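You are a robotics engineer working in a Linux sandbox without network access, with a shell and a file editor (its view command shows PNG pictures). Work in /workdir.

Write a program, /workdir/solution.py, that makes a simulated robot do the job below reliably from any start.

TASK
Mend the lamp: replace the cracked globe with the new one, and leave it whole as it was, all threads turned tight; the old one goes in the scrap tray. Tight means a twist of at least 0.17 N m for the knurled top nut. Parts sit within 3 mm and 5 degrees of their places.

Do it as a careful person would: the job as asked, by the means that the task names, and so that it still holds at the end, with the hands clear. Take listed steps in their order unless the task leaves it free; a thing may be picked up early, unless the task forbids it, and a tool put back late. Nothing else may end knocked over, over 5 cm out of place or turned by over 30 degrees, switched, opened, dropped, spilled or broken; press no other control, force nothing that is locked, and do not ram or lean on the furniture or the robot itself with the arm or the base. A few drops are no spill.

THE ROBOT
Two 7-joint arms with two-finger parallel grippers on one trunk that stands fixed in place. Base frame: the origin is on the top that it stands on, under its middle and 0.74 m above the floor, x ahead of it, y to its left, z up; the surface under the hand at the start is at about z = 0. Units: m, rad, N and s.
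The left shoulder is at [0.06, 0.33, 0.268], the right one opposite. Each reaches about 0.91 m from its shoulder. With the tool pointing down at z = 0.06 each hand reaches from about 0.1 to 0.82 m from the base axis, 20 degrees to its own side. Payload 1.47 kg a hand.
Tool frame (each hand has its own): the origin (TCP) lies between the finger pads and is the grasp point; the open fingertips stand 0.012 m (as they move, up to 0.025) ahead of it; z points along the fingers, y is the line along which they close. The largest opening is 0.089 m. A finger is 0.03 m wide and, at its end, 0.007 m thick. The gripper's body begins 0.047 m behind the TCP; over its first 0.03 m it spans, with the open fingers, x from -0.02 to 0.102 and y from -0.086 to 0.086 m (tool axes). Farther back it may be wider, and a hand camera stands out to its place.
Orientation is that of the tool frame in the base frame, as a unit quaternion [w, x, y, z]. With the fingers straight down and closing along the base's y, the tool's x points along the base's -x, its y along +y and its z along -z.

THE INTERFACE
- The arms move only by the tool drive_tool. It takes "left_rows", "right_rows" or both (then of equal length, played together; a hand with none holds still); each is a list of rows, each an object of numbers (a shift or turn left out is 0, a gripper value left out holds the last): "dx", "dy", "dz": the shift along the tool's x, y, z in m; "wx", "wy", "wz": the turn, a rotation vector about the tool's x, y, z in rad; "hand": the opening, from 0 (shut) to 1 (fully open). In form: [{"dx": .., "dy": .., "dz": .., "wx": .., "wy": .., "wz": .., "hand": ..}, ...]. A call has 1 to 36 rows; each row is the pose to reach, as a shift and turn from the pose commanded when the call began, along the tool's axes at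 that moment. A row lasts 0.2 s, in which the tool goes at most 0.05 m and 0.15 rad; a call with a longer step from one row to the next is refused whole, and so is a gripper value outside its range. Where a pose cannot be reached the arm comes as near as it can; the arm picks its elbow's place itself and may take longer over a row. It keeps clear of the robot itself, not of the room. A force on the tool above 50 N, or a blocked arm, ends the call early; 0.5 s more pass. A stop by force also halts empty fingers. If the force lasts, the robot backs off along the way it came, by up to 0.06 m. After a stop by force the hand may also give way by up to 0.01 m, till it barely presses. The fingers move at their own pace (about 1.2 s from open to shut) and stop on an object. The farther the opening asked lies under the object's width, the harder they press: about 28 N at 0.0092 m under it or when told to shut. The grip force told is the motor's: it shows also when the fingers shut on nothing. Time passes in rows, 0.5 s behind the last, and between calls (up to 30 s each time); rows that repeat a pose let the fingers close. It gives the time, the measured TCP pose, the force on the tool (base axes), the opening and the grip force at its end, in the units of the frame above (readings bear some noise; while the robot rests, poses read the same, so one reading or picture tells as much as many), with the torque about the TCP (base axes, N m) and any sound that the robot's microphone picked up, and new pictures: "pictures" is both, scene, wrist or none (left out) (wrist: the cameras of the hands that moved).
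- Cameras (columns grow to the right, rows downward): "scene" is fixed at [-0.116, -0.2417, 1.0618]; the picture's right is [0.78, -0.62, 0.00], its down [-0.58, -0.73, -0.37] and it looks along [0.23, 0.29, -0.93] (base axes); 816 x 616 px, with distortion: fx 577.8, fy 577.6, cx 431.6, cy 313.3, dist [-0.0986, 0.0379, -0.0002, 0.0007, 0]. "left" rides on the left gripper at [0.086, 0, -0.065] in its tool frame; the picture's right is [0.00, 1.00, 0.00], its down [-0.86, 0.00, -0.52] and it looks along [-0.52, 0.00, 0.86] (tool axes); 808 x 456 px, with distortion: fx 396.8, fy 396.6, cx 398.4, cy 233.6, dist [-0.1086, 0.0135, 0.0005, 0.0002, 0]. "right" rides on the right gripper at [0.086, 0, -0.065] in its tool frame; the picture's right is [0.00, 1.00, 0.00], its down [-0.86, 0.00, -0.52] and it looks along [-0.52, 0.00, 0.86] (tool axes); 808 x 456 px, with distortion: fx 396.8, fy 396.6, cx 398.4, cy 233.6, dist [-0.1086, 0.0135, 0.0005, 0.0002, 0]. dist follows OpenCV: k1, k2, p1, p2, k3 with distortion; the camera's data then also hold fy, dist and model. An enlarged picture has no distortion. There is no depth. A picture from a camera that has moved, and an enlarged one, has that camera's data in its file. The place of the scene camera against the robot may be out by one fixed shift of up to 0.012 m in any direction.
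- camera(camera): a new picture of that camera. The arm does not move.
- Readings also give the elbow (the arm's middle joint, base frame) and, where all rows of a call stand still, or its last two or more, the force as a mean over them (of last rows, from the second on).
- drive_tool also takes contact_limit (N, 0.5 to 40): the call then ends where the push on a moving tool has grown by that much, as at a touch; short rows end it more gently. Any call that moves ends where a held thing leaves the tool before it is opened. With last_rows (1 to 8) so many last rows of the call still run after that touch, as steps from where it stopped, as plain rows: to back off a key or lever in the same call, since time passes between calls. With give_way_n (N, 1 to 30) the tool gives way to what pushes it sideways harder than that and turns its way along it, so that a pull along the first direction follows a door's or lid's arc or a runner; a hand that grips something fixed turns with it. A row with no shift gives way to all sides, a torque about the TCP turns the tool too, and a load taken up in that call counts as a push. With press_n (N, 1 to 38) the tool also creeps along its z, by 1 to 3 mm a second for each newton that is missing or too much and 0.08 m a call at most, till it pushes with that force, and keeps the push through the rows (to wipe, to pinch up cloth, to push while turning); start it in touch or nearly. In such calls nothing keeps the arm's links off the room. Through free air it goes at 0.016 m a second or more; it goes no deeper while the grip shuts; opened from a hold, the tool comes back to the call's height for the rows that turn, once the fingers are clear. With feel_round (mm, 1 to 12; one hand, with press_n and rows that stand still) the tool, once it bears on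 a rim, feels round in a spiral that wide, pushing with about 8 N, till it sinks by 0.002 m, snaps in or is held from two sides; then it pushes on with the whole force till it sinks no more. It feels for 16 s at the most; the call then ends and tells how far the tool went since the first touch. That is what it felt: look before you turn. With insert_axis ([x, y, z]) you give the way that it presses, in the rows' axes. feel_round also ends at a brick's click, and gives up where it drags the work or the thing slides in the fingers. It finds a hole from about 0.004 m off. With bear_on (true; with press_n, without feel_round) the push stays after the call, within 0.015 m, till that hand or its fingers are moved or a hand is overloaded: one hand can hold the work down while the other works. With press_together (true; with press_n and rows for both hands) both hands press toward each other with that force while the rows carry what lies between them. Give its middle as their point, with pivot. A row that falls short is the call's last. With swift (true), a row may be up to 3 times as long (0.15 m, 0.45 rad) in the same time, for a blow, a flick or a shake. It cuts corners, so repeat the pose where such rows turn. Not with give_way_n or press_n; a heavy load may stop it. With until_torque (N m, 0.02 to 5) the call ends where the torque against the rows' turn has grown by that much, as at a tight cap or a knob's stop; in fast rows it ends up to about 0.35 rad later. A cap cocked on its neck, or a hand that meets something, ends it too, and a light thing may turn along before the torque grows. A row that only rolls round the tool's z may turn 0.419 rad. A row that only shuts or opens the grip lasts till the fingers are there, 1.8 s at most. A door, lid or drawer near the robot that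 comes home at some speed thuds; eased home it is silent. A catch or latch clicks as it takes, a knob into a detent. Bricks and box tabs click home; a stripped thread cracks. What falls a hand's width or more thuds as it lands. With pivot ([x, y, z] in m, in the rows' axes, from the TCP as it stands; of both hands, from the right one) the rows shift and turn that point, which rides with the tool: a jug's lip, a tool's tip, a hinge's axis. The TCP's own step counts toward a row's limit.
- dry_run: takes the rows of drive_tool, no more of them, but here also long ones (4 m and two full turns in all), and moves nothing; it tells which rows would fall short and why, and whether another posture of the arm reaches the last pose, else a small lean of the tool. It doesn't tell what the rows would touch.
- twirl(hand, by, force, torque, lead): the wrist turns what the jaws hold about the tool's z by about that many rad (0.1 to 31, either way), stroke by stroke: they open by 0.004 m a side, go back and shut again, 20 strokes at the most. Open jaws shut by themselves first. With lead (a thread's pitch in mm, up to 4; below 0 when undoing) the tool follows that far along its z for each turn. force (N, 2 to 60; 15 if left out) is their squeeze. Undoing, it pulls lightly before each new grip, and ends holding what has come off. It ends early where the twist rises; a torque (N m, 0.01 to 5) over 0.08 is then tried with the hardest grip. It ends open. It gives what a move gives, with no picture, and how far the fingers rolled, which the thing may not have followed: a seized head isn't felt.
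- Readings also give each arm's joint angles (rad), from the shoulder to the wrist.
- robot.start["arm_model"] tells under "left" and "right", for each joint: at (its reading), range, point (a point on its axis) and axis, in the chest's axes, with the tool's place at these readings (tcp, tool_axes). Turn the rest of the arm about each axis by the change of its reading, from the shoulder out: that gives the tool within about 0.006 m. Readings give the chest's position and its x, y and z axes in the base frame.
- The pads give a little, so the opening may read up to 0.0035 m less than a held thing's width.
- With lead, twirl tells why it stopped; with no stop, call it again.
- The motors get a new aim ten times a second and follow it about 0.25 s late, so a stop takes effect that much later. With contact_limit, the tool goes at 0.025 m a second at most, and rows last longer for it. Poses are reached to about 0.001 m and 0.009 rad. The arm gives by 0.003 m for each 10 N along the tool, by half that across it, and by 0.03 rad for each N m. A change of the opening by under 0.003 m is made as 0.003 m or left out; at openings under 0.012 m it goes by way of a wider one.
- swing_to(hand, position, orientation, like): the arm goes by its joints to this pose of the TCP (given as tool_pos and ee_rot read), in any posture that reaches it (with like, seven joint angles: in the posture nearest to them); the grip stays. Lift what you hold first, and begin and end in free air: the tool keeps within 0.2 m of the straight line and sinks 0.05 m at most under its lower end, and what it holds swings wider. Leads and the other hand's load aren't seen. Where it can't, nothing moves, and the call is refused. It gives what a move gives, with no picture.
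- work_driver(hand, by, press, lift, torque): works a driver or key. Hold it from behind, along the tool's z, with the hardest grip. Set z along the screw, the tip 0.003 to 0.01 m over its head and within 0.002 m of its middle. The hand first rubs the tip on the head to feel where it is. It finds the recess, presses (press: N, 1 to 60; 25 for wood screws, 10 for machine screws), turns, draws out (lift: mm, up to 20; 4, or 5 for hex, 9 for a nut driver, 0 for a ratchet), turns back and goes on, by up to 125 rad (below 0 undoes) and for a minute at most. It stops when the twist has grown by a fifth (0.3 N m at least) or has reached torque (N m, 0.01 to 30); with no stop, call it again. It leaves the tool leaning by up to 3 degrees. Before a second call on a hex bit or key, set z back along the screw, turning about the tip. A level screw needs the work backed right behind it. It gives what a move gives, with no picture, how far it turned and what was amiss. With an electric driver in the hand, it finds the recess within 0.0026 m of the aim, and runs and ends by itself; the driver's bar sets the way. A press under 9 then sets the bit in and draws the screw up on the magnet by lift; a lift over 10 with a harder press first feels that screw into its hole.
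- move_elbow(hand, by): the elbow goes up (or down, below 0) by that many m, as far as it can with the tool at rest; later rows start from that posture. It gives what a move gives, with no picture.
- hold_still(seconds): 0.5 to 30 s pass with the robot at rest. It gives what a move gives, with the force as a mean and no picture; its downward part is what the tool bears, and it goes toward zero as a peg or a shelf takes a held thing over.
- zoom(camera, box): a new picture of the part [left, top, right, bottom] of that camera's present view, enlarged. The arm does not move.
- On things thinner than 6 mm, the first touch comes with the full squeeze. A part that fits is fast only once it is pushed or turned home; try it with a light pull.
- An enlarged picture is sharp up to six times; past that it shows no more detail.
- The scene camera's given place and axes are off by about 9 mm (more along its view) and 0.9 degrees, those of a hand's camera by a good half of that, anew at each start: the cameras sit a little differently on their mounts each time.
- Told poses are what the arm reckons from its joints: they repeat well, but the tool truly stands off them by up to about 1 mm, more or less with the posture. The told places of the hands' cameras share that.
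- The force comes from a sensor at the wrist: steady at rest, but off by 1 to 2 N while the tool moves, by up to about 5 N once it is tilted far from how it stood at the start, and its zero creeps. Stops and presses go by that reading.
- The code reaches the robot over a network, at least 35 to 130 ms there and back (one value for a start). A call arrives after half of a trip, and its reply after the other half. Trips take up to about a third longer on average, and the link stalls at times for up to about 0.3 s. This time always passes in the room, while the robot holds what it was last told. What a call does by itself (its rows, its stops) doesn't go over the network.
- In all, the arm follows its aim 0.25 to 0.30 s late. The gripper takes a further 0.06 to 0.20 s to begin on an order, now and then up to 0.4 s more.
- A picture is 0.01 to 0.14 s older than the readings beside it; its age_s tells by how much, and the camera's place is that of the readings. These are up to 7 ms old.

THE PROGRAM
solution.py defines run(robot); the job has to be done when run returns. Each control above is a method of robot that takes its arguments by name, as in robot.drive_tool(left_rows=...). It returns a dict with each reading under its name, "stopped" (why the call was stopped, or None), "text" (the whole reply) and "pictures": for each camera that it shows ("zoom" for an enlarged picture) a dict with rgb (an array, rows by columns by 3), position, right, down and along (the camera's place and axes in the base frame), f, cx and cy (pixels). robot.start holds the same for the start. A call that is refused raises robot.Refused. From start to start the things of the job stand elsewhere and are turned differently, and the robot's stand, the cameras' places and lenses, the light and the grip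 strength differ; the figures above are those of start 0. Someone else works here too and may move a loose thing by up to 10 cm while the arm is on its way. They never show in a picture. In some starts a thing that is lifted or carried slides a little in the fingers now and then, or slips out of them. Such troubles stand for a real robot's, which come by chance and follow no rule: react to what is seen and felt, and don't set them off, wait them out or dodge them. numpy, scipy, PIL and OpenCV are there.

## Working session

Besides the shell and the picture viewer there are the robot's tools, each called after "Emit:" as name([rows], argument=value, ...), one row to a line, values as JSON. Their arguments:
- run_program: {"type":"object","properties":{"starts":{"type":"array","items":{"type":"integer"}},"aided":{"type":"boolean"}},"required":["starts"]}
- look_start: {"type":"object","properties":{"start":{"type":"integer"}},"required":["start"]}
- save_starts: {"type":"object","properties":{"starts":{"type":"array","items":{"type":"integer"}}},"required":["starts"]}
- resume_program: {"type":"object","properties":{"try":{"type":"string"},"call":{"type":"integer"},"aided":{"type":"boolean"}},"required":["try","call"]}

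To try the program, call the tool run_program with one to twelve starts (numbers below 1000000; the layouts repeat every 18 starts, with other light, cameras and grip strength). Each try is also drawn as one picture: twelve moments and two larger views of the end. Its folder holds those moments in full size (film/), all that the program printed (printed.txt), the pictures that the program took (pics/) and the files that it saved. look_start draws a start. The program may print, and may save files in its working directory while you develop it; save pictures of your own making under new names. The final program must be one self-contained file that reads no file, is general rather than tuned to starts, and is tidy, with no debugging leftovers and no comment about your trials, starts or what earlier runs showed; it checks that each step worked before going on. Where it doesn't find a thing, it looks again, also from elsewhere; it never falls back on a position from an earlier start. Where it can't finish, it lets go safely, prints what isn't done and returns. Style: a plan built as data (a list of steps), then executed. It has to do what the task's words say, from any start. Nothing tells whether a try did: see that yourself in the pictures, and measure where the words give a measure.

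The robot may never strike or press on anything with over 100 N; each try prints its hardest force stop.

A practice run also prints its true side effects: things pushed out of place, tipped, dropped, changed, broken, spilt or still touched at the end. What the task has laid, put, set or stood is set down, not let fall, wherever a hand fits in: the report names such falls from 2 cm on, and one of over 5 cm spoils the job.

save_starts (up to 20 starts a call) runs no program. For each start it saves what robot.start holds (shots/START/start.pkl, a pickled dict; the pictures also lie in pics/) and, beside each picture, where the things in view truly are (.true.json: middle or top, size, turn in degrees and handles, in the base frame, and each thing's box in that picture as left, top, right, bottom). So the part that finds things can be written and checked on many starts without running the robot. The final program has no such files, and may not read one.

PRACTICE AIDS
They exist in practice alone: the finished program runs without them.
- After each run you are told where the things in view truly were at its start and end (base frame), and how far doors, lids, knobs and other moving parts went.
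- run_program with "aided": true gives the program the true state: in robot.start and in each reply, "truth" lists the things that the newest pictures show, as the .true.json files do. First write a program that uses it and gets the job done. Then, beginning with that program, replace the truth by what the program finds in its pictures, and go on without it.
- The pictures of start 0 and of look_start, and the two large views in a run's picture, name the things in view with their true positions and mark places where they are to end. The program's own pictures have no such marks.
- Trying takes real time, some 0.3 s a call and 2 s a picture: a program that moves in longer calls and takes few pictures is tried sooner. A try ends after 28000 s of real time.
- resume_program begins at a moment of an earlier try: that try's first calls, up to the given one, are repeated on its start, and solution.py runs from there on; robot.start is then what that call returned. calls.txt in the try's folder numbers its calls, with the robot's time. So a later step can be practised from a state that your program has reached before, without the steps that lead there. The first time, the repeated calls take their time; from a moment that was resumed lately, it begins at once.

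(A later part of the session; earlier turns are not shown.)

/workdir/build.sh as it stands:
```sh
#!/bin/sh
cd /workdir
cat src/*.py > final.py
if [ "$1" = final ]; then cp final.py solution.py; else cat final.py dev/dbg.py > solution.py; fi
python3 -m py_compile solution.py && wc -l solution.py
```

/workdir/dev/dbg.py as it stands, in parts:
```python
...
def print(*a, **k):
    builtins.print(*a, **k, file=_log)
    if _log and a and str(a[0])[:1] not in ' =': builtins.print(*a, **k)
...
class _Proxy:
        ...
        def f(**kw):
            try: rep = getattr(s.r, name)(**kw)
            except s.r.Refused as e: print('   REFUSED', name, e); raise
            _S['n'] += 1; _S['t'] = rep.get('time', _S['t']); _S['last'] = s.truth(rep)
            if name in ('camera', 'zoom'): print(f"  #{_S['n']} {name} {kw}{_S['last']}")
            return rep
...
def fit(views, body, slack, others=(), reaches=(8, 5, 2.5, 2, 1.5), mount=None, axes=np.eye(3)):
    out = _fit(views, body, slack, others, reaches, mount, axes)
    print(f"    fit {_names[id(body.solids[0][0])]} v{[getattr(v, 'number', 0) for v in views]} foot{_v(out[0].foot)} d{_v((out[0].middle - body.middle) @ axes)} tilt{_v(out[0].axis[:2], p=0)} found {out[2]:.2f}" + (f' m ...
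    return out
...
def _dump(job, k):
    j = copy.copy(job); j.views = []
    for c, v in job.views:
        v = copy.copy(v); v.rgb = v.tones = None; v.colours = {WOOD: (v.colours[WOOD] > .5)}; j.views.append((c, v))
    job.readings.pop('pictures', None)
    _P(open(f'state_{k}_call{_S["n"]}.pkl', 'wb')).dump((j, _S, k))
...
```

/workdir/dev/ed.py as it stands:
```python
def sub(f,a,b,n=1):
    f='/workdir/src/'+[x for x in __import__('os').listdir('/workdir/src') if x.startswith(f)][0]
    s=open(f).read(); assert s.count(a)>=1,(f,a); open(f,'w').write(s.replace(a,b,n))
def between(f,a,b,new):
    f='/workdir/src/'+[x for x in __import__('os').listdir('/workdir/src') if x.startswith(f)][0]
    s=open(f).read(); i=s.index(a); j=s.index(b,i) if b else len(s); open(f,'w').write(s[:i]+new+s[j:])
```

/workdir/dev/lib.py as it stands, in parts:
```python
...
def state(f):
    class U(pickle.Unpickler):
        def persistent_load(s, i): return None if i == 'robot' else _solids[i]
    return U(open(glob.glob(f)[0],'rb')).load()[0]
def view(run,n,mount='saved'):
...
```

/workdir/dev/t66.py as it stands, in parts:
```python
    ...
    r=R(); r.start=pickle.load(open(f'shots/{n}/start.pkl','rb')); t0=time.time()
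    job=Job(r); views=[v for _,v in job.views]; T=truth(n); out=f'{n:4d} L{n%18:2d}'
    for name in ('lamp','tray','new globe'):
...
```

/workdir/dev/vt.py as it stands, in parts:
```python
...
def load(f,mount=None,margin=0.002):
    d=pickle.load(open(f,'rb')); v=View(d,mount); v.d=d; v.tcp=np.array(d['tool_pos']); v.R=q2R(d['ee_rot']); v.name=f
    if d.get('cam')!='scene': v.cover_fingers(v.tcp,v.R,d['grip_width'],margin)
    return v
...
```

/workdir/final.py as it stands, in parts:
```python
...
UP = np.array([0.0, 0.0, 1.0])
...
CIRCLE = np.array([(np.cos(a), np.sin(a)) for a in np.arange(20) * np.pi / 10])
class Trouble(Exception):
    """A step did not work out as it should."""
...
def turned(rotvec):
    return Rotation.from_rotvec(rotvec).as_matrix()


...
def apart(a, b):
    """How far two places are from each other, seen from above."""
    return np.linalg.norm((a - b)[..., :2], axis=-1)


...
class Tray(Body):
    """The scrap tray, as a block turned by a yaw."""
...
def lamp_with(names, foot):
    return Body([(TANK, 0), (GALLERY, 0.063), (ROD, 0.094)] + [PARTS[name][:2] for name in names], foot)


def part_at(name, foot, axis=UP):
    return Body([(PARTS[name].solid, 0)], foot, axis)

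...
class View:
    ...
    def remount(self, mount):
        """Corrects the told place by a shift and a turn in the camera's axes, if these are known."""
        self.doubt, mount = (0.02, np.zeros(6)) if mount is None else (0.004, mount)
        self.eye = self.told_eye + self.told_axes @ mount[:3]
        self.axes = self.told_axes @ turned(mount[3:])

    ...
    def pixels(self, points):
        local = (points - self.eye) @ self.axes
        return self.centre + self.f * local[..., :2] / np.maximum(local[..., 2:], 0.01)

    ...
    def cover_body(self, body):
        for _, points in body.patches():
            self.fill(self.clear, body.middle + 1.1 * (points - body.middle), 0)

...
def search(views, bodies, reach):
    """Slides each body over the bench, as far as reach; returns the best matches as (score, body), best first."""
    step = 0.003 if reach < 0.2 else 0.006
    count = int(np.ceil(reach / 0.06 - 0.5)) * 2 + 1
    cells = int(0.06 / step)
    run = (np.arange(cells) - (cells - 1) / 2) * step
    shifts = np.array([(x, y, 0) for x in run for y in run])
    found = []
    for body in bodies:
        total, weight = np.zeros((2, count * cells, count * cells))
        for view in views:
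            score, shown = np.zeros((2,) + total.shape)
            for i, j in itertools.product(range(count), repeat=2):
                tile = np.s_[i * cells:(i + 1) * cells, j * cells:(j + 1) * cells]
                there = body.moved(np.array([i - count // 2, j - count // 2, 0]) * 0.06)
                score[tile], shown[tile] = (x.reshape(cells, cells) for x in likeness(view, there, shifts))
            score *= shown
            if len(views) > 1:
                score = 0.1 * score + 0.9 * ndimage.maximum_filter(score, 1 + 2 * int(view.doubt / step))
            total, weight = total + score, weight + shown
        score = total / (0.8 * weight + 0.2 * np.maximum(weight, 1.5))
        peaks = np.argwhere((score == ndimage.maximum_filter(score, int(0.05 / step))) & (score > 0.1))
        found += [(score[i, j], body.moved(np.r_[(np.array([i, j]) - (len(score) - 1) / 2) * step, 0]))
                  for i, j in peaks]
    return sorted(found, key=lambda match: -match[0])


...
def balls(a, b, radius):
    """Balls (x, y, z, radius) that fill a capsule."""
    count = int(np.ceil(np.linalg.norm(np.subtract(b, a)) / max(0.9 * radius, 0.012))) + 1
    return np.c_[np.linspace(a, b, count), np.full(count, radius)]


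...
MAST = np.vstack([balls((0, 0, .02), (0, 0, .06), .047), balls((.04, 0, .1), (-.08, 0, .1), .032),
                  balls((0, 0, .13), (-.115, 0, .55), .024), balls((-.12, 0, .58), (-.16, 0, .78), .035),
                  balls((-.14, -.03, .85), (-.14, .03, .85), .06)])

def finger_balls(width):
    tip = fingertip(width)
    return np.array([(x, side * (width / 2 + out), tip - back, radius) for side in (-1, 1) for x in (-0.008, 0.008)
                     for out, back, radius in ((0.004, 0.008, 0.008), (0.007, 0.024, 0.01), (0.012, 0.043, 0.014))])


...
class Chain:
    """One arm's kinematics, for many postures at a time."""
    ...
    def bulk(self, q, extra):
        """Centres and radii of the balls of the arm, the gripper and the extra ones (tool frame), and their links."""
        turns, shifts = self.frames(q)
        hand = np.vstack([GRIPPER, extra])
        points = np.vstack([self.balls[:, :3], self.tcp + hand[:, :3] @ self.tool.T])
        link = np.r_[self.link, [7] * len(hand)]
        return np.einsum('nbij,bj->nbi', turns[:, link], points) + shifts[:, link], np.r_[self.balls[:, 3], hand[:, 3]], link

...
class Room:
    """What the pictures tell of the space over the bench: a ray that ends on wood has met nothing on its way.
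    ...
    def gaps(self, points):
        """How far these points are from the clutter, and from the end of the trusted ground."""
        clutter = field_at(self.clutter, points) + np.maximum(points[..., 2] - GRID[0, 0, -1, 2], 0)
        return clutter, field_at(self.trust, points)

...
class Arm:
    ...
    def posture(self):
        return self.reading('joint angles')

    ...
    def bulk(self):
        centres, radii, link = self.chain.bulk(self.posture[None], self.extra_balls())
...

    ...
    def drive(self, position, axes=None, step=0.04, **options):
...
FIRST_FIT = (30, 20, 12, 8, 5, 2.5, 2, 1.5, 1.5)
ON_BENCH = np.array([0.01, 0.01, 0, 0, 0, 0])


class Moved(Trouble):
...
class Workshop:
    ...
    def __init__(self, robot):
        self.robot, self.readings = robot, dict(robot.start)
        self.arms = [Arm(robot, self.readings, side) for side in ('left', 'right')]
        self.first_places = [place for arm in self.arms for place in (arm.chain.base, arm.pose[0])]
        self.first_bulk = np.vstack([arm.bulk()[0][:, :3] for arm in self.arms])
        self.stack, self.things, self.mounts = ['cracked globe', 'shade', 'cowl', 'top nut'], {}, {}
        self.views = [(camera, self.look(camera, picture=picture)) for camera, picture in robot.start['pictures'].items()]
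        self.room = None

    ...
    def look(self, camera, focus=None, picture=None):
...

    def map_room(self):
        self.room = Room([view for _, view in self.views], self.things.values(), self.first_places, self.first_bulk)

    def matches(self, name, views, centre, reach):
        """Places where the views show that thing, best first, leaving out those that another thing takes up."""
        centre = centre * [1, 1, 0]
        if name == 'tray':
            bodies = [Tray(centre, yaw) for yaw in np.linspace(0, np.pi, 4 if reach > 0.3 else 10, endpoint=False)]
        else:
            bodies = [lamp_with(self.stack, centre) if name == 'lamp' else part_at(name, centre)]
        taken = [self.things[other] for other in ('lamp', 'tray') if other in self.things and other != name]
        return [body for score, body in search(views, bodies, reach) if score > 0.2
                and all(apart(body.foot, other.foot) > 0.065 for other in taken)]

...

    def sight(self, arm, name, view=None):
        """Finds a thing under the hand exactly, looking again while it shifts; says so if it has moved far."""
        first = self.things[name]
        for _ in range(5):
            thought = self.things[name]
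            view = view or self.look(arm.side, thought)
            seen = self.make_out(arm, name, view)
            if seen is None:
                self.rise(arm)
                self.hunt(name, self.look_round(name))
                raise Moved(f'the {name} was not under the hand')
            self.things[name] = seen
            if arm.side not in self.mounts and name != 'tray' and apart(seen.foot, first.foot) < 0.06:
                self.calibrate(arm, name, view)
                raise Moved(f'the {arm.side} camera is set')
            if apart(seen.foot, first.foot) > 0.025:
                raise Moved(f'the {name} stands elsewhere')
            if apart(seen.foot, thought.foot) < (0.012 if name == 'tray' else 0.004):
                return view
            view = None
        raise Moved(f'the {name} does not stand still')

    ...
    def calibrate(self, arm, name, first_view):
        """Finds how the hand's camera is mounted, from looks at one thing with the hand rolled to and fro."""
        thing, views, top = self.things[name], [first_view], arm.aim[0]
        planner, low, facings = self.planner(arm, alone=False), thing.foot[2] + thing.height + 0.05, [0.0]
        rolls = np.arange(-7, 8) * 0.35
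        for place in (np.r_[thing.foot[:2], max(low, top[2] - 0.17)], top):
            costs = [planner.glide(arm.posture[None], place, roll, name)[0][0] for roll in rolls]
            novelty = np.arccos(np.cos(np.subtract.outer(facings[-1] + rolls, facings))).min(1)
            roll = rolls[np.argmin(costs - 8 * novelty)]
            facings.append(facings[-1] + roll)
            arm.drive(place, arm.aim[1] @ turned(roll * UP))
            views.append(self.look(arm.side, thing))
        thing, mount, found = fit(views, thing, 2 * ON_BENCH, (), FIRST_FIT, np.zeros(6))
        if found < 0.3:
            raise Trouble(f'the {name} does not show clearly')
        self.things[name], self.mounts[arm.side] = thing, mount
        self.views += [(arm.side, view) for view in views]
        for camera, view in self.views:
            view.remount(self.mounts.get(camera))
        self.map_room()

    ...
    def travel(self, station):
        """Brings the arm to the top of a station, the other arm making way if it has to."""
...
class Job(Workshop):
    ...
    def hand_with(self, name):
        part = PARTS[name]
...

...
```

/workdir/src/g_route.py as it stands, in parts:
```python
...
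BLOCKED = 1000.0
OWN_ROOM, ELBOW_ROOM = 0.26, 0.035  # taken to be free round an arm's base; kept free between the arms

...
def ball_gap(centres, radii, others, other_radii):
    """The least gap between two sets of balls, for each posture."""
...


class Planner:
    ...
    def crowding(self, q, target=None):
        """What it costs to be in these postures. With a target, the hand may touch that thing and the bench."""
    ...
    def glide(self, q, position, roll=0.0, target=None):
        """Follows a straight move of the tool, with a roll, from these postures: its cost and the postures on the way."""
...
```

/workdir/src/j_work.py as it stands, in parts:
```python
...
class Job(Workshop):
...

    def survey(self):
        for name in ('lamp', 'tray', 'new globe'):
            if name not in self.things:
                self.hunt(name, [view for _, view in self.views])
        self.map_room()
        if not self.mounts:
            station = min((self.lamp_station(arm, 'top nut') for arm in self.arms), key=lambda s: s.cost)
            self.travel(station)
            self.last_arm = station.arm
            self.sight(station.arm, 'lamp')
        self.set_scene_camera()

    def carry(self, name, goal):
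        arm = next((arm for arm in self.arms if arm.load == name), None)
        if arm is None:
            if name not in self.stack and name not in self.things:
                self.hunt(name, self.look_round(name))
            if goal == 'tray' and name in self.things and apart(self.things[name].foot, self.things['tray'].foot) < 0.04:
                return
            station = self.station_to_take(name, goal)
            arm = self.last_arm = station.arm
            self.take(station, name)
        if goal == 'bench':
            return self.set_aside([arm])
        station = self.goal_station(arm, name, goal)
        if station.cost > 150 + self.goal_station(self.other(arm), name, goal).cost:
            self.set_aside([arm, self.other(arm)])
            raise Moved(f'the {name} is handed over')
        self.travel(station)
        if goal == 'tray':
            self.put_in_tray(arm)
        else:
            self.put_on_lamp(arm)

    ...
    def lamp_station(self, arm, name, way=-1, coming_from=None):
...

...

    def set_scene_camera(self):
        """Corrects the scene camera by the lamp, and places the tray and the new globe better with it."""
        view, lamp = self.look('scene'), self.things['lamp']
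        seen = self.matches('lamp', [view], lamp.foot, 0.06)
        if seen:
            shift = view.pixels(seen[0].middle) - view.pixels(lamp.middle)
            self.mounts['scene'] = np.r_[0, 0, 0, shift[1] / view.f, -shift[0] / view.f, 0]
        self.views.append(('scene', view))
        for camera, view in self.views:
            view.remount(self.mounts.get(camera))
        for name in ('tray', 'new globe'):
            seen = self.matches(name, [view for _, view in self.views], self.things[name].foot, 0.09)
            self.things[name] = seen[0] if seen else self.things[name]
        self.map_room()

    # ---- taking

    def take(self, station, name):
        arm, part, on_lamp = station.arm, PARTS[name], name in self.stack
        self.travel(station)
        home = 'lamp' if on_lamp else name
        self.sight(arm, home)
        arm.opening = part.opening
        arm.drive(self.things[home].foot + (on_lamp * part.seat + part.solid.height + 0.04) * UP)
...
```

View /workdir/dev/m.png

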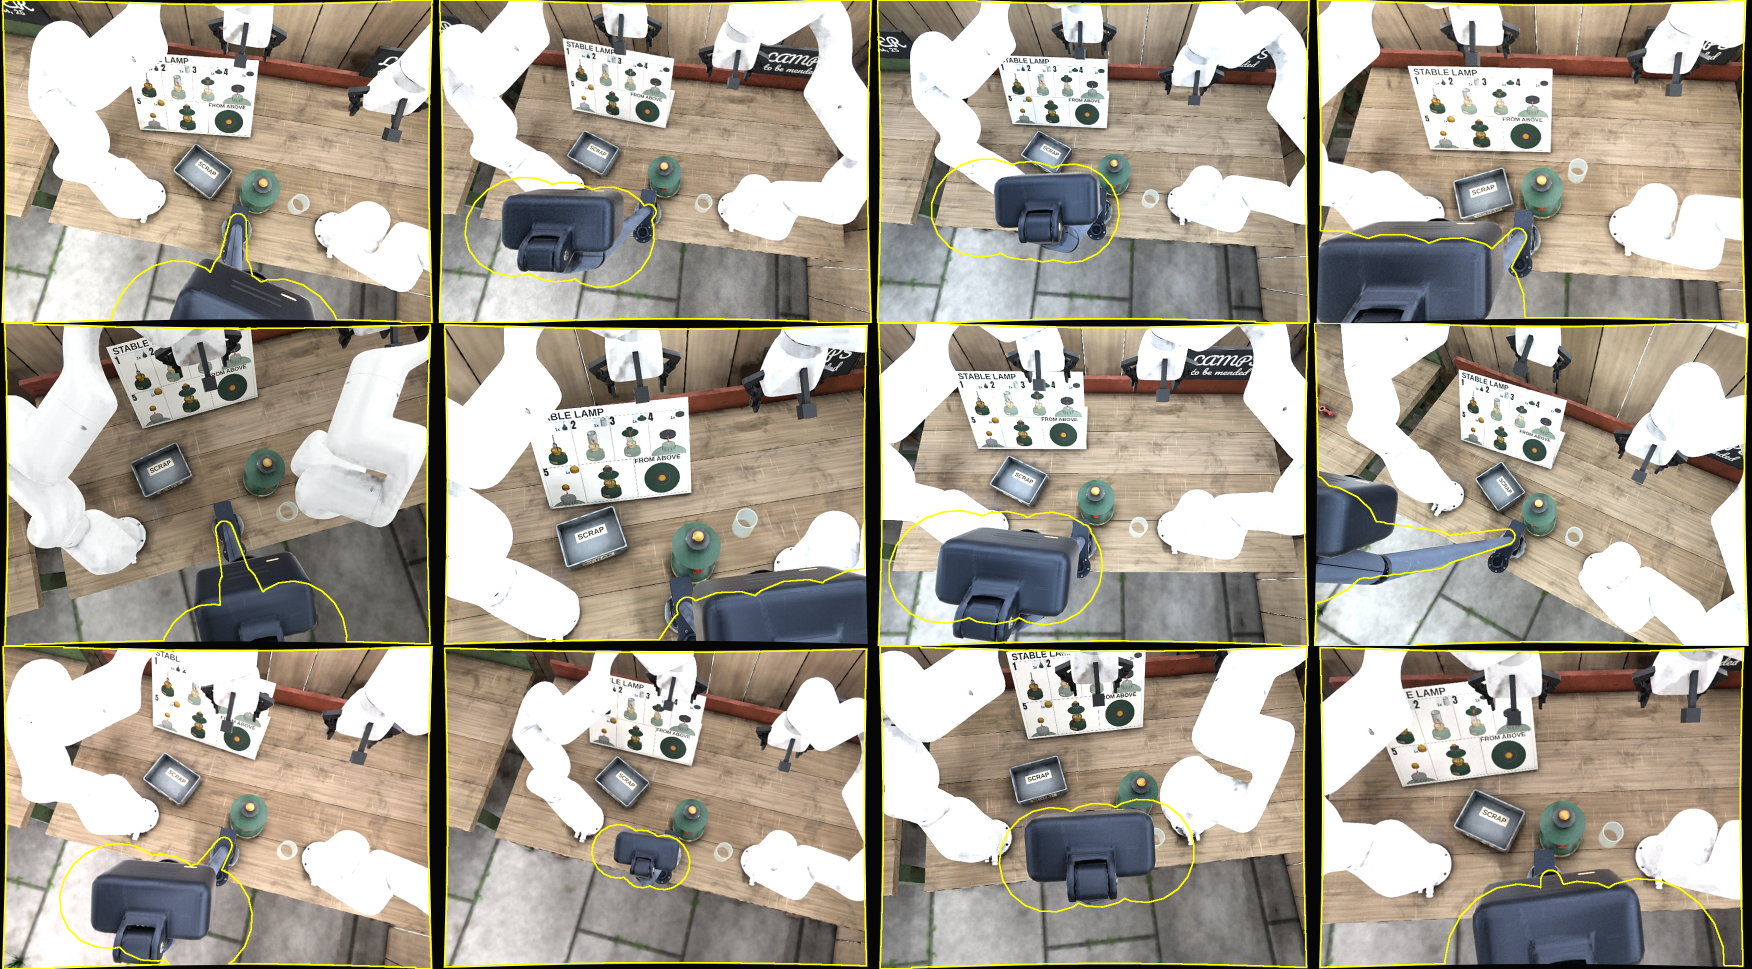

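```bash
cd /workdir && cp -r src dev/src_v4 && cat > dev/e1.py <<'E'
exec(open('/workdir/dev/ed.py').read())
sub('e',"""balls((-.12, 0, .58), (-.16, 0, .78), .035),
                  balls((-.14, -.03, .85), (-.14, .03, .85), .06)])""","""balls((-.12, 0, .58), (-.16, 0, .78), .035),
                  balls((-.138, -.02, .85), (-.138, .02, .85), .048)])""")
sub('d',"""            score *= shown
            if len(views) > 1:
                score = 0.1 * score + 0.9 * ndimage.maximum_filter(score, 1 + 2 * int(view.doubt / step))
            total, weight = total + score, weight + shown
        score = total / (0.8 * weight + 0.2 * np.maximum(weight, 1.5))
""","""            score *= shown
            if len(views) > 1:
                score, shown = (0.1 * x + 0.9 * ndimage.maximum_filter(x, 1 + 2 * int(view.doubt / step))
                                for x in (score, shown))
            total, weight = total + score, weight + shown
        score = total / (0.6 * weight + 0.4 * np.maximum(weight, 1.2))
""")
E
python3 dev/e1.py && ./build.sh; export OMP_NUM_THREADS=1; (python3 dev/t66.py $(seq 1000 1029) $(seq 0 17) > dev/o1.txt 2>&1 &  python3 dev/t66.py $(seq 1030 1059) $(seq 18 35) > dev/o2.txt 2>&1; wait); cat dev/o1.txt dev/o2.txt | python3 -c "
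import sys,re
for l in sys.stdin:
    ps=l.split('|')[1:]; bad=False
    for p in ps:
        t=re.match(r' \w+ +([\d.-]+) e?([ \d-]+)',p); f=re.search(r'F([\d.]+)',p)
        tv=0 if '-' in t[1] else float(t[1]); fv=float(f[1]) if f else 0
        bad|= tv<.45 or fv>.28
    if bad: print(l.rstrip())
"
```

```text
1692 solution.py
1003 L13 | lamp 0.56 e32 F0.31( 0.05,-0.09) | tray 0.63 e46 F0.18(-0.36, 0.68) | new  0.73 e40 F0.16(-0.40,-0.48) 4s
1005 L15 | lamp 0.65 e15 F0.13( 0.20,-0.09) | tray 0.60 e13 F0.18( 0.15,-0.01) | new  0.71 e20 F0.38( 0.16, 0.06) 5s
1007 L17 | lamp 0.61 e 7 F0.27( 0.20, 0.06) | tray 0.56 e12 F0.15( 0.17, 0.23) | new  0.14 e21 F0.16( 0.38, 0.20) 5s
1008 L 0 | lamp 0.57 e22 F0.13( 0.45, 0.06) | tray 0.38 e18 F0.13( 0.79,-0.72) | new  0.70 e24 F0.12( 0.58, 0.29) 4s
1013 L 5 | lamp 0.67 e14 F0.16( 0.46,-0.15) | tray 0.62 e 5 F0.32(-0.20,-0.11) | new  0.67 e22 F0.20( 0.01,-0.27) 5s
1018 L10 | lamp 0.60 e 7 F0.19( 0.20, 0.06) | tray 0.46 e18                    | new  ---- --- F0.12( 0.56, 0.45) 4s
1020 L12 | lamp 0.59 e17 F0.21( 0.07, 0.07) | tray 0.38 e18 F0.13( 0.19,-0.14) | new  0.70 e14 F0.13(-0.12, 0.05) 4s
1021 L13 | lamp 0.61 e33 F0.37( 0.06,-0.10) | tray 0.66 e13 F0.10( 0.05,-0.57) | new  0.74 e18 F0.18(-0.40,-0.53) 4s
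1029 L 3 | lamp 0.58 e26 F0.15( 0.04,-0.00) | tray 0.47 e21 F0.41( 0.07, 0.14) | new  0.71 e13 F0.22( 0.18,-0.21) 5s
   3 L 3 | lamp 0.65 e18 F0.19( 0.19, 0.03) | tray 0.42 e29 F0.11( 0.02, 0.06) | new  0.69 e43 F0.15( 0.09, 0.09) 4s
  13 L13 | lamp 0.51 e16 F0.21(-0.00,-0.48) | tray 0.66 e 0                    | new  0.12 e20 F0.14(-0.19,-0.66) 4s
1031 L 5 | lamp 0.34 e19 F0.13( 0.51,-0.17) | tray 0.52 e22 F0.34( 0.32, 0.16) | new  0.71 e19 F0.12( 0.61, 0.10) 6s
1038 L12 | lamp 0.67 e24 F0.16(-0.17, 0.12) | tray 0.43 e46 F0.14(-0.34, 0.21) | new  0.66 e28 F0.15( 0.14,-0.04) 4s
1047 L 3 | lamp ---- --- F0.56( 0.17,-0.00) | tray ---- --- F0.47( 0.20, 0.23) | new  0.41 e16 F0.15( 0.89, 0.66) 5s
1049 L 5 | lamp 0.41 e33 F0.16( 0.49,-0.14) | tray 0.59 e22 F0.31( 0.17, 0.17) | new  ---- --- F0.21( 0.73, 0.01) 5s
  24 L 6 | lamp 0.69 e 4 F0.19( 0.32,-0.47) | tray 0.55 e18 F0.12(-0.07, 0.00) | new  0.44 e54 F0.14( 0.42,-0.68) 4s
  31 L13 | lamp 0.63 e21 F0.30( 0.05,-0.11) | tray 0.55 e 0                    | new  0.83 e37 F0.18(-0.36,-0.56) 4s
  35 L17 | lamp 0.55 e15 F0.15( 0.40,-0.02) | tray 0.60 e21 F0.36( 0.16, 0.20) | new  0.80 e16 F0.18( 0.38, 0.21) 5s
```

```bash
cd /workdir && cat > dev/e1.py <<'E'
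exec(open('/workdir/dev/ed.py').read())
sub('i',"ON_BENCH = np.array([0.01, 0.01, 0, 0, 0, 0])\n","ON_BENCH = np.array([0.01, 0.01, 0, 0, 0, 0])\nLAID_OUT = ('lamp', 'tray', 'new globe')\n")
between('i',"    def matches(self","    def sight(self",'''    def matches(self, name, views, centre, reach, least=0.2):
        """Places where the views show that thing, best first, leaving out those that another thing takes up."""
        centre = centre * [1, 1, 0]
        if name == 'tray':
            bodies = [Tray(centre, yaw) for yaw in np.linspace(0, np.pi, 4 if reach > 0.3 else 10, endpoint=False)]
        else:
            bodies = [lamp_with(self.stack, centre) if name == 'lamp' else part_at(name, centre)]
        taken = [self.things[other] for other in ('lamp', 'tray') if other in self.things and other != name]
        return [body for score, body in search(views, bodies, reach) if score > least
                and all(apart(body.foot, other.foot) > 0.6 * other.radius + 0.7 * body.radius for other in taken)]

    def find(self, name, views):
        """Searches the whole bench for a thing, and tells whether the views show it. The room was mapped while
        the lamp was whole, so a match for one of its parts within clutter is taken for a picture of that part."""
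        for body in self.matches(name, views, np.array([0.3, 0, 0]), 0.75, 0.3):
            if name in LAID_OUT or self.room.gaps(body.foot[None])[0][0] > 0:
                self.things[name] = body
                return True
        return False

    def look_round(self, name, arm=None):
        """New views from all cameras, and all round that arm's hand, with the other things masked."""
        views = [self.look(camera) for camera in ('scene', 'left', 'right')]
        views += self.look_about(arm, [arm.aim[0]] * 2) if arm else []
        for view, other in itertools.product(views, set(self.things) - {name}):
            view.cover_body(self.things[other])
        return views

    def look_about(self, arm, places, target=None):
        """Takes the hand to these places in turn, each time rolled to face a new way; returns its views from there."""
        planner, rolls, facings, views = self.planner(arm, alone=False), np.arange(-7, 8) * 0.35, [0.0], []
        for place in places:
            costs = [planner.glide(arm.posture[None], place, roll, target)[0][0] for roll in rolls]
            novelty = np.arccos(np.cos(np.subtract.outer(facings[-1] + rolls, facings))).min(1)
            roll = rolls[np.argmin(costs - 8 * novelty)]
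            facings.append(facings[-1] + roll)
            arm.drive(place, arm.aim[1] @ turned(roll * UP))
            views.append(self.look(arm.side, self.things.get(target)))
        return views

    def hunt(self, name, views):
        """Searches for a thing in the views given, then from one lookout after another."""
        if self.find(name, views):
            return
        if self.room is None:
            self.map_room()
        hubs = [self.things[key].foot for key in dict.fromkeys((name, 'lamp')) if key in self.things]
        hubs.append(np.mean(self.first_places, 0))
        for place in hubs + [hubs[0] + np.r_[0.22 * way, 0] for way in CIRCLE[::4]]:
            station = min((self.station(arm, place, 0.44, [0.45], None) for arm in self.arms), key=lambda s: s.cost)
            if station.cost < 40:
                self.travel(station)
                if self.find(name, self.look_round(name, station.arm)):
                    return
        raise Trouble(f'the {name} is nowhere to be seen')

''')
between('i',"        thing, views, top = self.things[name], [first_view]","        thing, mount, found = fit(views",'''        thing, top = self.things[name], arm.aim[0]
        low = np.r_[thing.foot[:2], max(thing.foot[2] + thing.height + 0.05, top[2] - 0.17)]
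        views = [first_view] + self.look_about(arm, (low, top), name)
''')
sub('i',"self.views += [(arm.side, view) for view in views]\n        for camera, view in self.views:\n            view.remount(self.mounts.get(camera))\n        self.map_room()",
 "self.keep_views(arm.side, views)\n        self.map_room()")
sub('i',"        self.views = [(camera, self.look(camera, picture=picture)) for camera, picture in robot.start['pictures'].items()]\n        self.room = None",
"        self.cameras = list(robot.start['pictures'])\n        self.views = [self.look(camera, picture=robot.start['pictures'][camera]) for camera in self.cameras]\n        self.room = None")
sub('i',"""    def map_room(self):
        self.room = Room([view for _, view in self.views], self.things""","""    def keep_views(self, camera, views):
        \"\"\"Adds to the views that the room is mapped from, and corrects all by what is known of the cameras.\"\"\"
        self.cameras, self.views = self.cameras + [camera] * len(views), self.views + views
        for camera, view in zip(self.cameras, self.views):
            view.remount(self.mounts.get(camera))

    def map_room(self):
        self.room = Room(self.views, self.things""")
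between('j',"    def survey(self):","    def carry(self",'''    def survey(self):
        if not self.mounts:
            if 'lamp' not in self.things:
                self.hunt('lamp', self.views)
            for name in LAID_OUT[1:]:
                self.find(name, self.views)
            self.map_room()
            station = min((self.lamp_station(arm, 'top nut') for arm in self.arms), key=lambda s: s.cost)
            self.travel(station)
            self.last_arm = station.arm
            self.sight(station.arm, 'lamp')
        if 'scene' not in self.mounts:
            self.set_scene_camera()
        for name in LAID_OUT[1:]:
            self.hunt(name, self.views)
            for body in self.matches(name, self.views, self.things[name].foot, 0.03, 0.3)[:1]:
                self.things[name] = body
        self.map_room()

''')
between('j',"    def set_scene_camera(self):","    # ---- taking",'''    def set_scene_camera(self):
        """Corrects the scene camera by the lamp, whose place is now known."""
        view, lamp = self.look('scene'), self.things['lamp']
        for seen in self.matches('lamp', [view], lamp.foot, 0.09, 0.3)[:1]:
            shift = view.pixels(seen.middle) - view.pixels(lamp.middle)
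            self.mounts['scene'] = np.r_[0, 0, 0, shift[1] / view.f, -shift[0] / view.f, 0]
        self.keep_views('scene', [view])

''')
E
python3 dev/e1.py && sed -i 's/    for c, v in job.views:/    for v in job.views:/; s/j.views.append((c, v))/j.views.append(v)/' dev/dbg.py && sed -i 's/views=\[v for _,v in job.views\]/views=job.views/' dev/t66.py && ./build.sh && grep -n "views" src/j_work.py | head -20; python3 - <<'E'
import numpy as np
for reach in (0.03,0.06,0.09,0.15,0.2): print(reach,int(np.ceil(reach / 0.06 - 0.5)) * 2 + 1)
E
```

```text
1709 solution.py
25:                self.hunt('lamp', self.views)
27:                self.find(name, self.views)
36:            self.hunt(name, self.views)
37:            for body in self.matches(name, self.views, self.things[name].foot, 0.03, 0.3)[:1]:
163:        self.keep_views('scene', [view])
0.03 1
0.06 3
0.09 3
0.15 5
0.2 7
```

```bash
cd /workdir && grep -n "blocked" runs/039_start65/log.txt | cut -c1-330; n=$(grep -n "blocked" runs/039_start65/log.txt | head -1 | cut -d: -f1); sed -n "$((n-12)),$((n+12))p" runs/039_start65/log.txt | cut -c1-260; ls runs/039_start65 | head -80 | tr '\n' ' '
```

```text
234:  #183 t316 r rows5 wz-0.00  p[306.0 -299.2 275.4] e[1.0 -0.0 130.8] r[-1 10 -4] w41.6/28 F[-0.2 -0.6 -0.7] T-0.01 q[0.40 -0.83 -0.20 2.56 -0.14 1.42 -1.20] STOP stopped in row 4 (right hand): the arm was blocked; the commanded pose is now the measured one <shade [306 -301 242] y157 t1>
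235:set the shade aside: the right arm was stopped: stopped in row 4 (right hand): the arm was blocked; the commanded pose is now the measured one
    fit lamp v[16] foot[439.8 -196.3 0.0] d[-0.1 -0.2 0.0] tilt[0 0] found 0.89
    fit shade v[16] foot[439.8 -196.3 157.0] d[-0.0 0.0 0.0] tilt[0 0] found 0.95
  #177 t305 r rows7 wz-0.00 {'contact': 5} p[440.7 -195.7 209.2] e[0.9 0.6 -0.5] r[2 1 1] w67.6/0 F[-0.6 -0.3 -0.1] T0.00 q[0.48 -0.20 -0.14 2.31 -0.03 1.03 -0.81]
  #178 t308 r rows1 wz0.00  p[440.6 -195.7 209.4] e[0.8 0.6 -0.3] r[2 1 1] w41.6/28 F[-0.5 -0.2 0.0] T0.00 q[0.48 -0.20 -0.14 2.31 -0.03 1.03 -0.81]
  #179 t311 r rows10 wz-0.00 {'contact': np.float64(7.0)} p[440.2 -196.1 242.0] e[0.4 0.2 -0.4] r[2 1 1] w41.6/28 F[-0.3 -0.6 -0.8] T-0.01 q[0.48 -0.23 -0.13 2.24 -0.03 1.13 -0.81] <shade [440 -197 209] y139 t0>
  #180 t312 r rows3 wz-0.00  p[439.7 -196.8 339.3] e[-0.1 -0.5 -0.7] r[2 1 4] w41.6/28 F[-0.7 -0.4 -0.9] T0.00 q[0.48 -0.26 -0.12 1.99 -0.03 1.41 -0.81] <shade [439 -198 306] y139 t0>
 set_aside 
 travel right cost 11.0
  #181 t315 r swing  p[305.2 -299.6 340.5] e[0.2 0.4 0.5] r[1 -1 -4] w41.6/28 F[-0.2 -0.4 -0.9] T-0.01 q[0.41 -0.81 -0.17 2.37 -0.12 1.58 -1.20] <shade [305 -301 307] y157 t0>
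  #182 camera {'camera': 'right'}
    fit shade v[17] foot[305.4 -299.6 286.4] d[-0.1 0.2 1.4] tilt[-1 -1] found 0.63
    fit shade v[17] foot[305.3 -300.5 285.9] d[-0.8 0.1 1.9] tilt[-1 4] found 0.93
  #183 t316 r rows5 wz-0.00  p[306.0 -299.2 275.4] e[1.0 -0.0 130.8] r[-1 10 -4] w41.6/28 F[-0.2 -0.6 -0.7] T-0.01 q[0.40 -0.83 -0.20 2.56 -0.14 1.42 -1.20] STOP stopped in row 4 (right hand): the arm was blocked; the commanded pose is now the measured one <sh
set the shade aside: the right arm was stopped: stopped in row 4 (right hand): the arm was blocked; the commanded pose is now the measured one
 recover
  #184 t318 r rows2 wz0.00  p[306.0 -299.6 339.9] e[0.0 -0.4 -0.1] r[-1 1 0] w41.6/28 F[-0.4 -0.4 -1.0] T-0.01 q[0.41 -0.80 -0.17 2.36 -0.12 1.58 -1.20] <shade [305 -301 303] y157 t1>
 set_aside 
 travel right cost 2.6
  #185 t321 r swing  p[274.4 150.6 340.1] e[-0.6 0.6 0.1] r[-2 4 3] w41.6/28 F[-0.6 -0.2 -0.8] T0.00 q[1.13 0.17 0.02 1.51 -0.00 1.46 -1.95] like[1.27 0.17 -0.13 1.51 0.02 1.46 -1.97] <shade [275 151 303] y-110 t0>
  #186 camera {'camera': 'right'}
    fit shade v[18] foot[275.3 150.3 285.2] d[-0.3 -0.2 0.3] tilt[-1 2] found 0.26
    fit shade v[18] foot[276.1 150.8 282.0] d[-1.1 0.3 3.5] tilt[3 2] found 0.89
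  #187 t323 r rows5 wz-0.00  p[273.0 150.0 148.5] e[-0.1 0.3 0.4] r[-2 4 -1] w41.6/28 F[-0.6 -0.7 -0.9] T0.01 q[1.19 0.27 -0.04 1.94 0.02 0.94 -1.96] <shade [274 150 110] y-110 t0>
  #188 t327 r rows17 wz-0.00 {'contact': 5} p[273.1 149.7 62.8] e[-0.0 0.0 -0.3] r[4 2 -1] w41.6/28 F[-0.2 -0.4 -0.7] T-0.01 q[1.21 0.41 -0.06 2.01 0.04 0.72 -1.98] <shade [274 150 25] y-110 t0>
  #189 t329 r rows8 wz-0.00 {'contact': 3.5} p[273.0 149.6 59.9] e[-0.1 -0.1 11.8] r[2 2 -1] w41.6/28 F[-0.5 -0.4 0.0] T-0.01 q[1.21 0.41 -0.06 2.01 0.04 0.71 -1.97] STOP stopped in row 4 (right hand): the force on the tool changed by as much as was asked; the
calls.txt film film.png log.txt pics printed.txt solution.py state_10_call270.pkl state_11_call377.pkl state_12_call416.pkl state_1_call7.pkl state_2_call43.pkl state_3_call157.pkl state_4_call172.pkl state_5_call191.pkl state_6_call207.pkl state_7_call222.pkl state_8_call237.pkl state_9_call252.pkl view_000.pkl view_001.pkl view_002.pkl view_003.pkl view_004.pkl view_005.pkl view_006.pkl view_007.pkl view_008.pkl view_009.pkl view_010.pkl view_011.pkl view_012.pkl view_013.pkl view_014.pkl view_015.pkl view_016.pkl view_017.pkl view_018.pkl view_019.pkl view_020.pkl view_021.pkl view_022.pkl view_023.pkl view_024.pkl view_025.pkl view_026.pkl view_027.pkl view_028.pkl view_029.pkl view_030.pkl view_031.pkl view_032.pkl view_033.pkl view_034.pkl view_035.pkl view_036.pkl view_037.pkl view_038.pkl view_039.pkl 
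```

```bash
cd /workdir && cat > dev/t69.py <<'E'
exec(open('/workdir/dev/lib.py').read())
job=state('/workdir/runs/039_start65/state_4_*')
arm=job.arms[1]
for q in ([0.41,-0.81,-0.17,2.37,-0.12,1.58,-1.20],[0.40,-0.83,-0.20,2.56,-0.14,1.42,-1.20]):
    q=np.array([q]); c,r,l=arm.chain.bulk(q,job.hand_with('shade'))
    d=c[0]@[np.cos(np.radians(225)),np.sin(np.radians(225)),0]+r
    k=d.argmax(); print('farthest toward 225',d[k],l[k],c[0,k],r[k])
    for outer, inner in ((l == 7, l <= 3), ((l == 5) | (l == 6), l <= 2),(l>=4,l<=1)):
        print(ball_gap(c[:, outer], r[outer], c[:, inner], r[inner]))
    ground=job.room.gaps(c[:,l>=2])[1]; own=OWN_ROOM-apart(c[:,l>=2],arm.chain.base); print('trust',(ground-r[l>=2]).min(),'own',(np.maximum(ground,own)-r[l>=2]).min(), job.planner(arm).crowding(q))
E
python3 dev/t69.py; grep -n "^183\|^ *183\|^182\|^184" runs/039_start65/calls.txt | cut -c1-300; cat runs/039_start65/printed.txt
```

```text
farthest toward 225 0.431730149957127 4 [-0.0828 -0.4641  0.501 ] 0.045
[0.135]
[0.1938]
[0.135]
trust -0.08463137306397027 own 0.019105250521612063 [4.7937]
farthest toward 225 0.43756736783608124 4 [-0.089  -0.4661  0.496 ] 0.045
[0.1224]
[0.1724]
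[0.1224]
trust -0.09064036093420258 own 0.01315620727842827 [7.4113]
182:182 315.1 s camera
183:183 316.5 s drive_tool
184:184 318.4 s drive_tool
find the lamp, the scrap tray and the new globe: the right camera is set
set the shade aside: the right arm was stopped: stopped in row 4 (right hand): the arm was blocked; the commanded pose is now the measured one
The lamp is mended.
real 1550 cpu 87 sim 704.1 pics 40 MB 378
```

```bash
cd /workdir && ls runs/039_start65/film runs/039_start65/pics | head -70 | tr '\n' ' '
```

```text
runs/039_start65/film: 00_0s.png 01_26s.png 02_59s.png 03_83s.png 04_118s.png 05_147s.png 06_206s.png 07_282s.png 08_394s.png 09_489s.png 10_638s.png 11_704s.png  runs/039_start65/pics: 000_left.json 000_left.png 000_right.json 000_right.png 000_scene.json 000_scene.png 003_right.json 003_right.png 006_right.json 006_right.png 008_right.json 008_right.png 009_scene.json 009_scene.png 013_right.json 013_right.png 016_right.json 016_right.png 055_right.json 055_right.png 058_right.json 058_right.png 183_right.json 183_right.png 191_right.json 191_right.png 193_right.json 193_right.png 200_right.json 200_right.png 208_right.json 208_right.png 210_right.json 210_right.png 217_right.json 217_right.png 221_right.json 221_right.png 229_right.json 229_right.png 231_right.json 231_right.png 238_right.json 238_right.png 244_right.json 244_right.png 246_right.json 246_right.png 249_right.json 249_right.png 255_right.json 255_right.png 263_right.json 263_right.png 265_right.json 
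```

```bash
cd /workdir && cat > dev/wall.py <<'E'
import re
exec(open('/workdir/dev/lib.py').read())
LAY={**{k:'A' for k in (0,3,10,16,17)},**{k:'B' for k in (1,2,4,6,7,8,11,14,15)},5:'C',9:'D',12:'E',13:'F'}
WALL={'A':(0,.63),'C':(0,.63),'B':(225,.33),'D':(180,.12),'E':(180,.44),'F':(180,.29)}
SIDE=dict(A=.9,B=.4,C=1.,D=1.15,E=1.,F=.55)
st=pickle.load(open('/workdir/shots/0/start.pkl','rb')); ch={'l':Chain(st,'left'),'r':Chain(st,'right')}
for d in sorted(x for a in sys.argv[1:] for x in glob.glob(f'/workdir/runs/{a}*')):
    N=int(d.split('start')[1]); L=LAY[N%18]; a,w=WALL[L]; a=np.radians(a); last={}; best={}
    for l in open(d+'/log.txt'):
        m=re.match(r'  #(\d+) t\d+ ([lr]) .* q\[([^]]*)\]',l)
        if not m: continue
        q=np.array(m[3].split(),float); line=np.linspace(last.get(m[2],q),q,8); last[m[2]]=q
        c,r,k=ch[m[2]].bulk(line,finger_balls(.05))
        for name,g in (('back',w+.1-c@[np.cos(a),np.sin(a),0]-r),('side',SIDE[L]-c@[np.sin(a),-np.cos(a),0]-r)):
            g=np.hypot(np.maximum(g+r,0),np.maximum(c[...,2]-.53,0))-r+np.minimum(g+r,0); i,j=np.unravel_index(g.argmin(),g.shape)
            best[name]=min(best.get(name,(9,)),(round(g.min(),3),int(m[1]),m[2],int(k[j])))
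    print(d[14:],L,best)
E
python3 dev/wall.py 038 039 | sed 's/np.float64//g'; ls -d runs/*/state_1_* | sed 's/.*runs.//; s/.state.*//' | tr '\n' ' '
```

```text
038_start56 B {'back': ((0.028), 221, 'r', 4), 'side': ((0.075), 150, 'l', 2)}
038_start57 A {'back': ((0.226), 152, 'l', 7), 'side': ((0.247), 169, 'r', 7)}
038_start59 C {'back': ((0.31), 241, 'l', 7), 'side': ((0.472), 2, 'r', 4)}
038_start63 D {'back': ((0.116), 157, 'l', 3), 'side': ((0.517), 278, 'l', 4)}
038_start66 E {'back': ((0.287), 189, 'r', 7), 'side': ((0.362), 249, 'l', 4)}
038_start67 F {'back': ((0.139), 208, 'r', 3), 'side': ((0.051), 197, 'l', 4)}
039_start58 B {'back': ((0.014), 2, 'r', 4), 'side': ((0.076), 204, 'l', 2)}
039_start60 B {'back': ((0.035), 228, 'r', 3), 'side': ((0.072), 201, 'l', 2)}
039_start61 B {'back': ((0.079), 179, 'r', 3), 'side': ((0.076), 163, 'l', 2)}
039_start62 B {'back': ((0.082), 179, 'r', 4), 'side': ((0.076), 148, 'l', 2)}
039_start64 A {'back': ((0.164), 1, 'l', 7), 'side': ((0.126), 284, 'r', 7)}
039_start65 B {'back': ((-0.007), 183, 'r', 4), 'side': ((0.076), 150, 'l', 2)}
015_start0 015_start2 020_start12 020_start3 022_start0 022_start1 022_start12 022_start2 022_start23 022_start3 022_start30 022_start4 022_start5 022_start9 023_start10 023_start11 023_start13 023_start15 023_start16 023_start17 023_start27 023_start31 023_start6 023_start7 023_start8 024_start36 024_start37 024_start41 024_start45 024_start48 024_start49 036_start36 036_start49 036_start55 038_start56 038_start57 038_start59 038_start63 038_start66 038_start67 039_start58 039_start60 039_start61 039_start62 039_start64 039_start65 
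```

```bash
cd /workdir && sed -i 's/^OWN_ROOM, ELBOW_ROOM = 0.26,/OWN_ROOM, ELBOW_ROOM = 0.21,/' src/g_route.py && ./build.sh && export OMP_NUM_THREADS=1; (timeout 570 python3 dev/sim.py 56 57 59 63 66 67 > dev/o1.txt 2>&1 &  timeout 570 python3 dev/sim.py 58 60 61 62 65 36 55 > dev/o2.txt 2>&1; wait); cat dev/o1.txt dev/o2.txt
```

```text
1709 solution.py
--- 56 B
The lamp is mended.
  sim 433 cpu 66 MB 180 wall 0.075 arms 0.096 leaf 0.088 |2r|0r|13r@ nut(46,-33)|0r|8r@cowl(61,-26)|1r|13lr@hade(28,-11)|1r|2r@lobe(59,-43)|2r|1r|2r|1r|7r|1r|12r|2r|2r|0r
--- 57 A
The lamp is mended.
  sim 436 cpu 77 MB 197 wall 0.226 arms 0.001 leaf 0.051 |3l|0l|21rrrlll@ nut(34,-20)|2l|23rrrl@cowl(16,-24)|2l|2l@hade(1,-17)|2l|49l@lobe(14,15)|3l|2l|2l|1l|17l|2l|13l|3ll|1l|0l
--- 59 C
The lamp is mended.
  sim 434 cpu 49 MB 197 wall 0.310 arms 0.025 leaf 0.061 |7l|3l|5l@ nut(19,-2)|1l|4l@cowl(32,-17)|1l|1l@hade(31,-3)|1l|26l@lobe(25,19)|18rl|6ll|2l|1l|3l|1l|5l|4l|4l|4l
--- 63 D
The lamp is mended.
  sim 429 cpu 67 MB 197 wall 0.129 arms 0.041 leaf 0.028 |3l|2l|23l@ nut(40,42)|2l|22ll@cowl(53,21)|3l|26l@hade(52,45)|2l|14l@lobe(47,3)|26ll|3l|22l|3l|22ll|3l|23l|2l|2l|2l
--- 66 E
The lamp is mended.
  sim 443 cpu 104 MB 197 wall 0.155 arms 0.007 leaf 0.060 |37lll|33l|25rrrrl@ nut(19,-26)|31llll|32lll@cowl(22,9)|35l|22rl@hade(-1,-18)|40l|2l@lobe(15,-8)|37lrr|16lllr|44rrrlll|35l|22lll|34l|23rrrl|36l|35l|32l
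--- 67 F
The lamp is mended.
  sim 449 cpu 69 MB 197 wall 0.094 arms 0.018 leaf 0.052 |26l|24l|3l@ nut(38,-5)|23l|4l@cowl(29,-5)|25l|3l@hade(35,-17)|45lr|3r@lobe(19,-61)|24rr|43r|3r|40r|1l|26rl|2rrrrl|34rrl|19l|18l
--- 58 B
The lamp is mended.
  sim 431 cpu 49 MB 179 wall 0.066 arms 0.043 leaf 0.059 |7r|5r|7r@ nut(62,-26)|7r|3r@cowl(50,-33)|6r|3r@hade(37,-36)|6r|5r@lobe(64,-44)|14lr|1r|3r|1r|3r|1r|8r|5r|2r|0r
--- 60 B
The lamp is mended.
  sim 433 cpu 59 MB 180 wall 0.046 arms 0.039 leaf 9.000 |2r|0r|7r@ nut(29,-17)|1r|10r@cowl(58,-14)|1r|13lr@hade(40,-2)|1r|4r@lobe(64,-31)|2r|1r|1r|1r|7r|1r|8r|3r|2r|0r
--- 61 B
The lamp is mended.
  sim 434 cpu 61 MB 180 wall 0.075 arms 0.060 leaf 0.129 |6rr|0r|11r@ nut(61,-21)|1r|13lr@cowl(34,1)|1r|2r@hade(28,-11)|1r|1r@lobe(55,-37)|2r|1r|2r|1r|1r|1r|11r|4r|2r|0r
--- 62 B
The lamp is mended.
  sim 434 cpu 53 MB 184 wall 0.075 arms 0.072 leaf 9.000 |3r|0r|13lr@ nut(34,-6)|0r|7r@cowl(49,-42)|3r|3r@hade(37,-35)|1r|3r@lobe(63,-30)|2r|1r|3r|1r|7r|3r|2r|1r|1r|0r
--- 65 B
The lamp is mended.
  sim 427 cpu 65 MB 184 wall 0.075 arms 0.057 leaf 9.000 |4rr|0r|15lr@ nut(49,-2)|1r|4r@cowl(58,-12)|2r|1r@hade(25,6)|1r|3r@lobe(59,-30)|1r|1r|1r|1r|4r|2r|5r|1r|1r|0r
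--- 36 A
The lamp is mended.
  sim 439 cpu 73 MB 197 wall 0.079 arms 0.013 leaf 0.068 |4l|0l|14rl@ nut(28,-17)|1l|3l@cowl(32,-9)|1l|7l@hade(28,4)|2l|50l@lobe(23,24)|21rrrl|2l|3l|1l|2l|1l|2l|3l|2l|0l
--- 55 B
The lamp is mended.
  sim 439 cpu 57 MB 197 wall 0.064 arms 0.053 leaf 9.000 |0r|0r|11r@ nut(34,-36)|1r|7rr@cowl(56,-47)|4rr|5r@hade(46,-38)|3r|7r@lobe(66,-30)|14lr|1r|5r|3r|7rr|3rr|12r|1r|0r|0r
```

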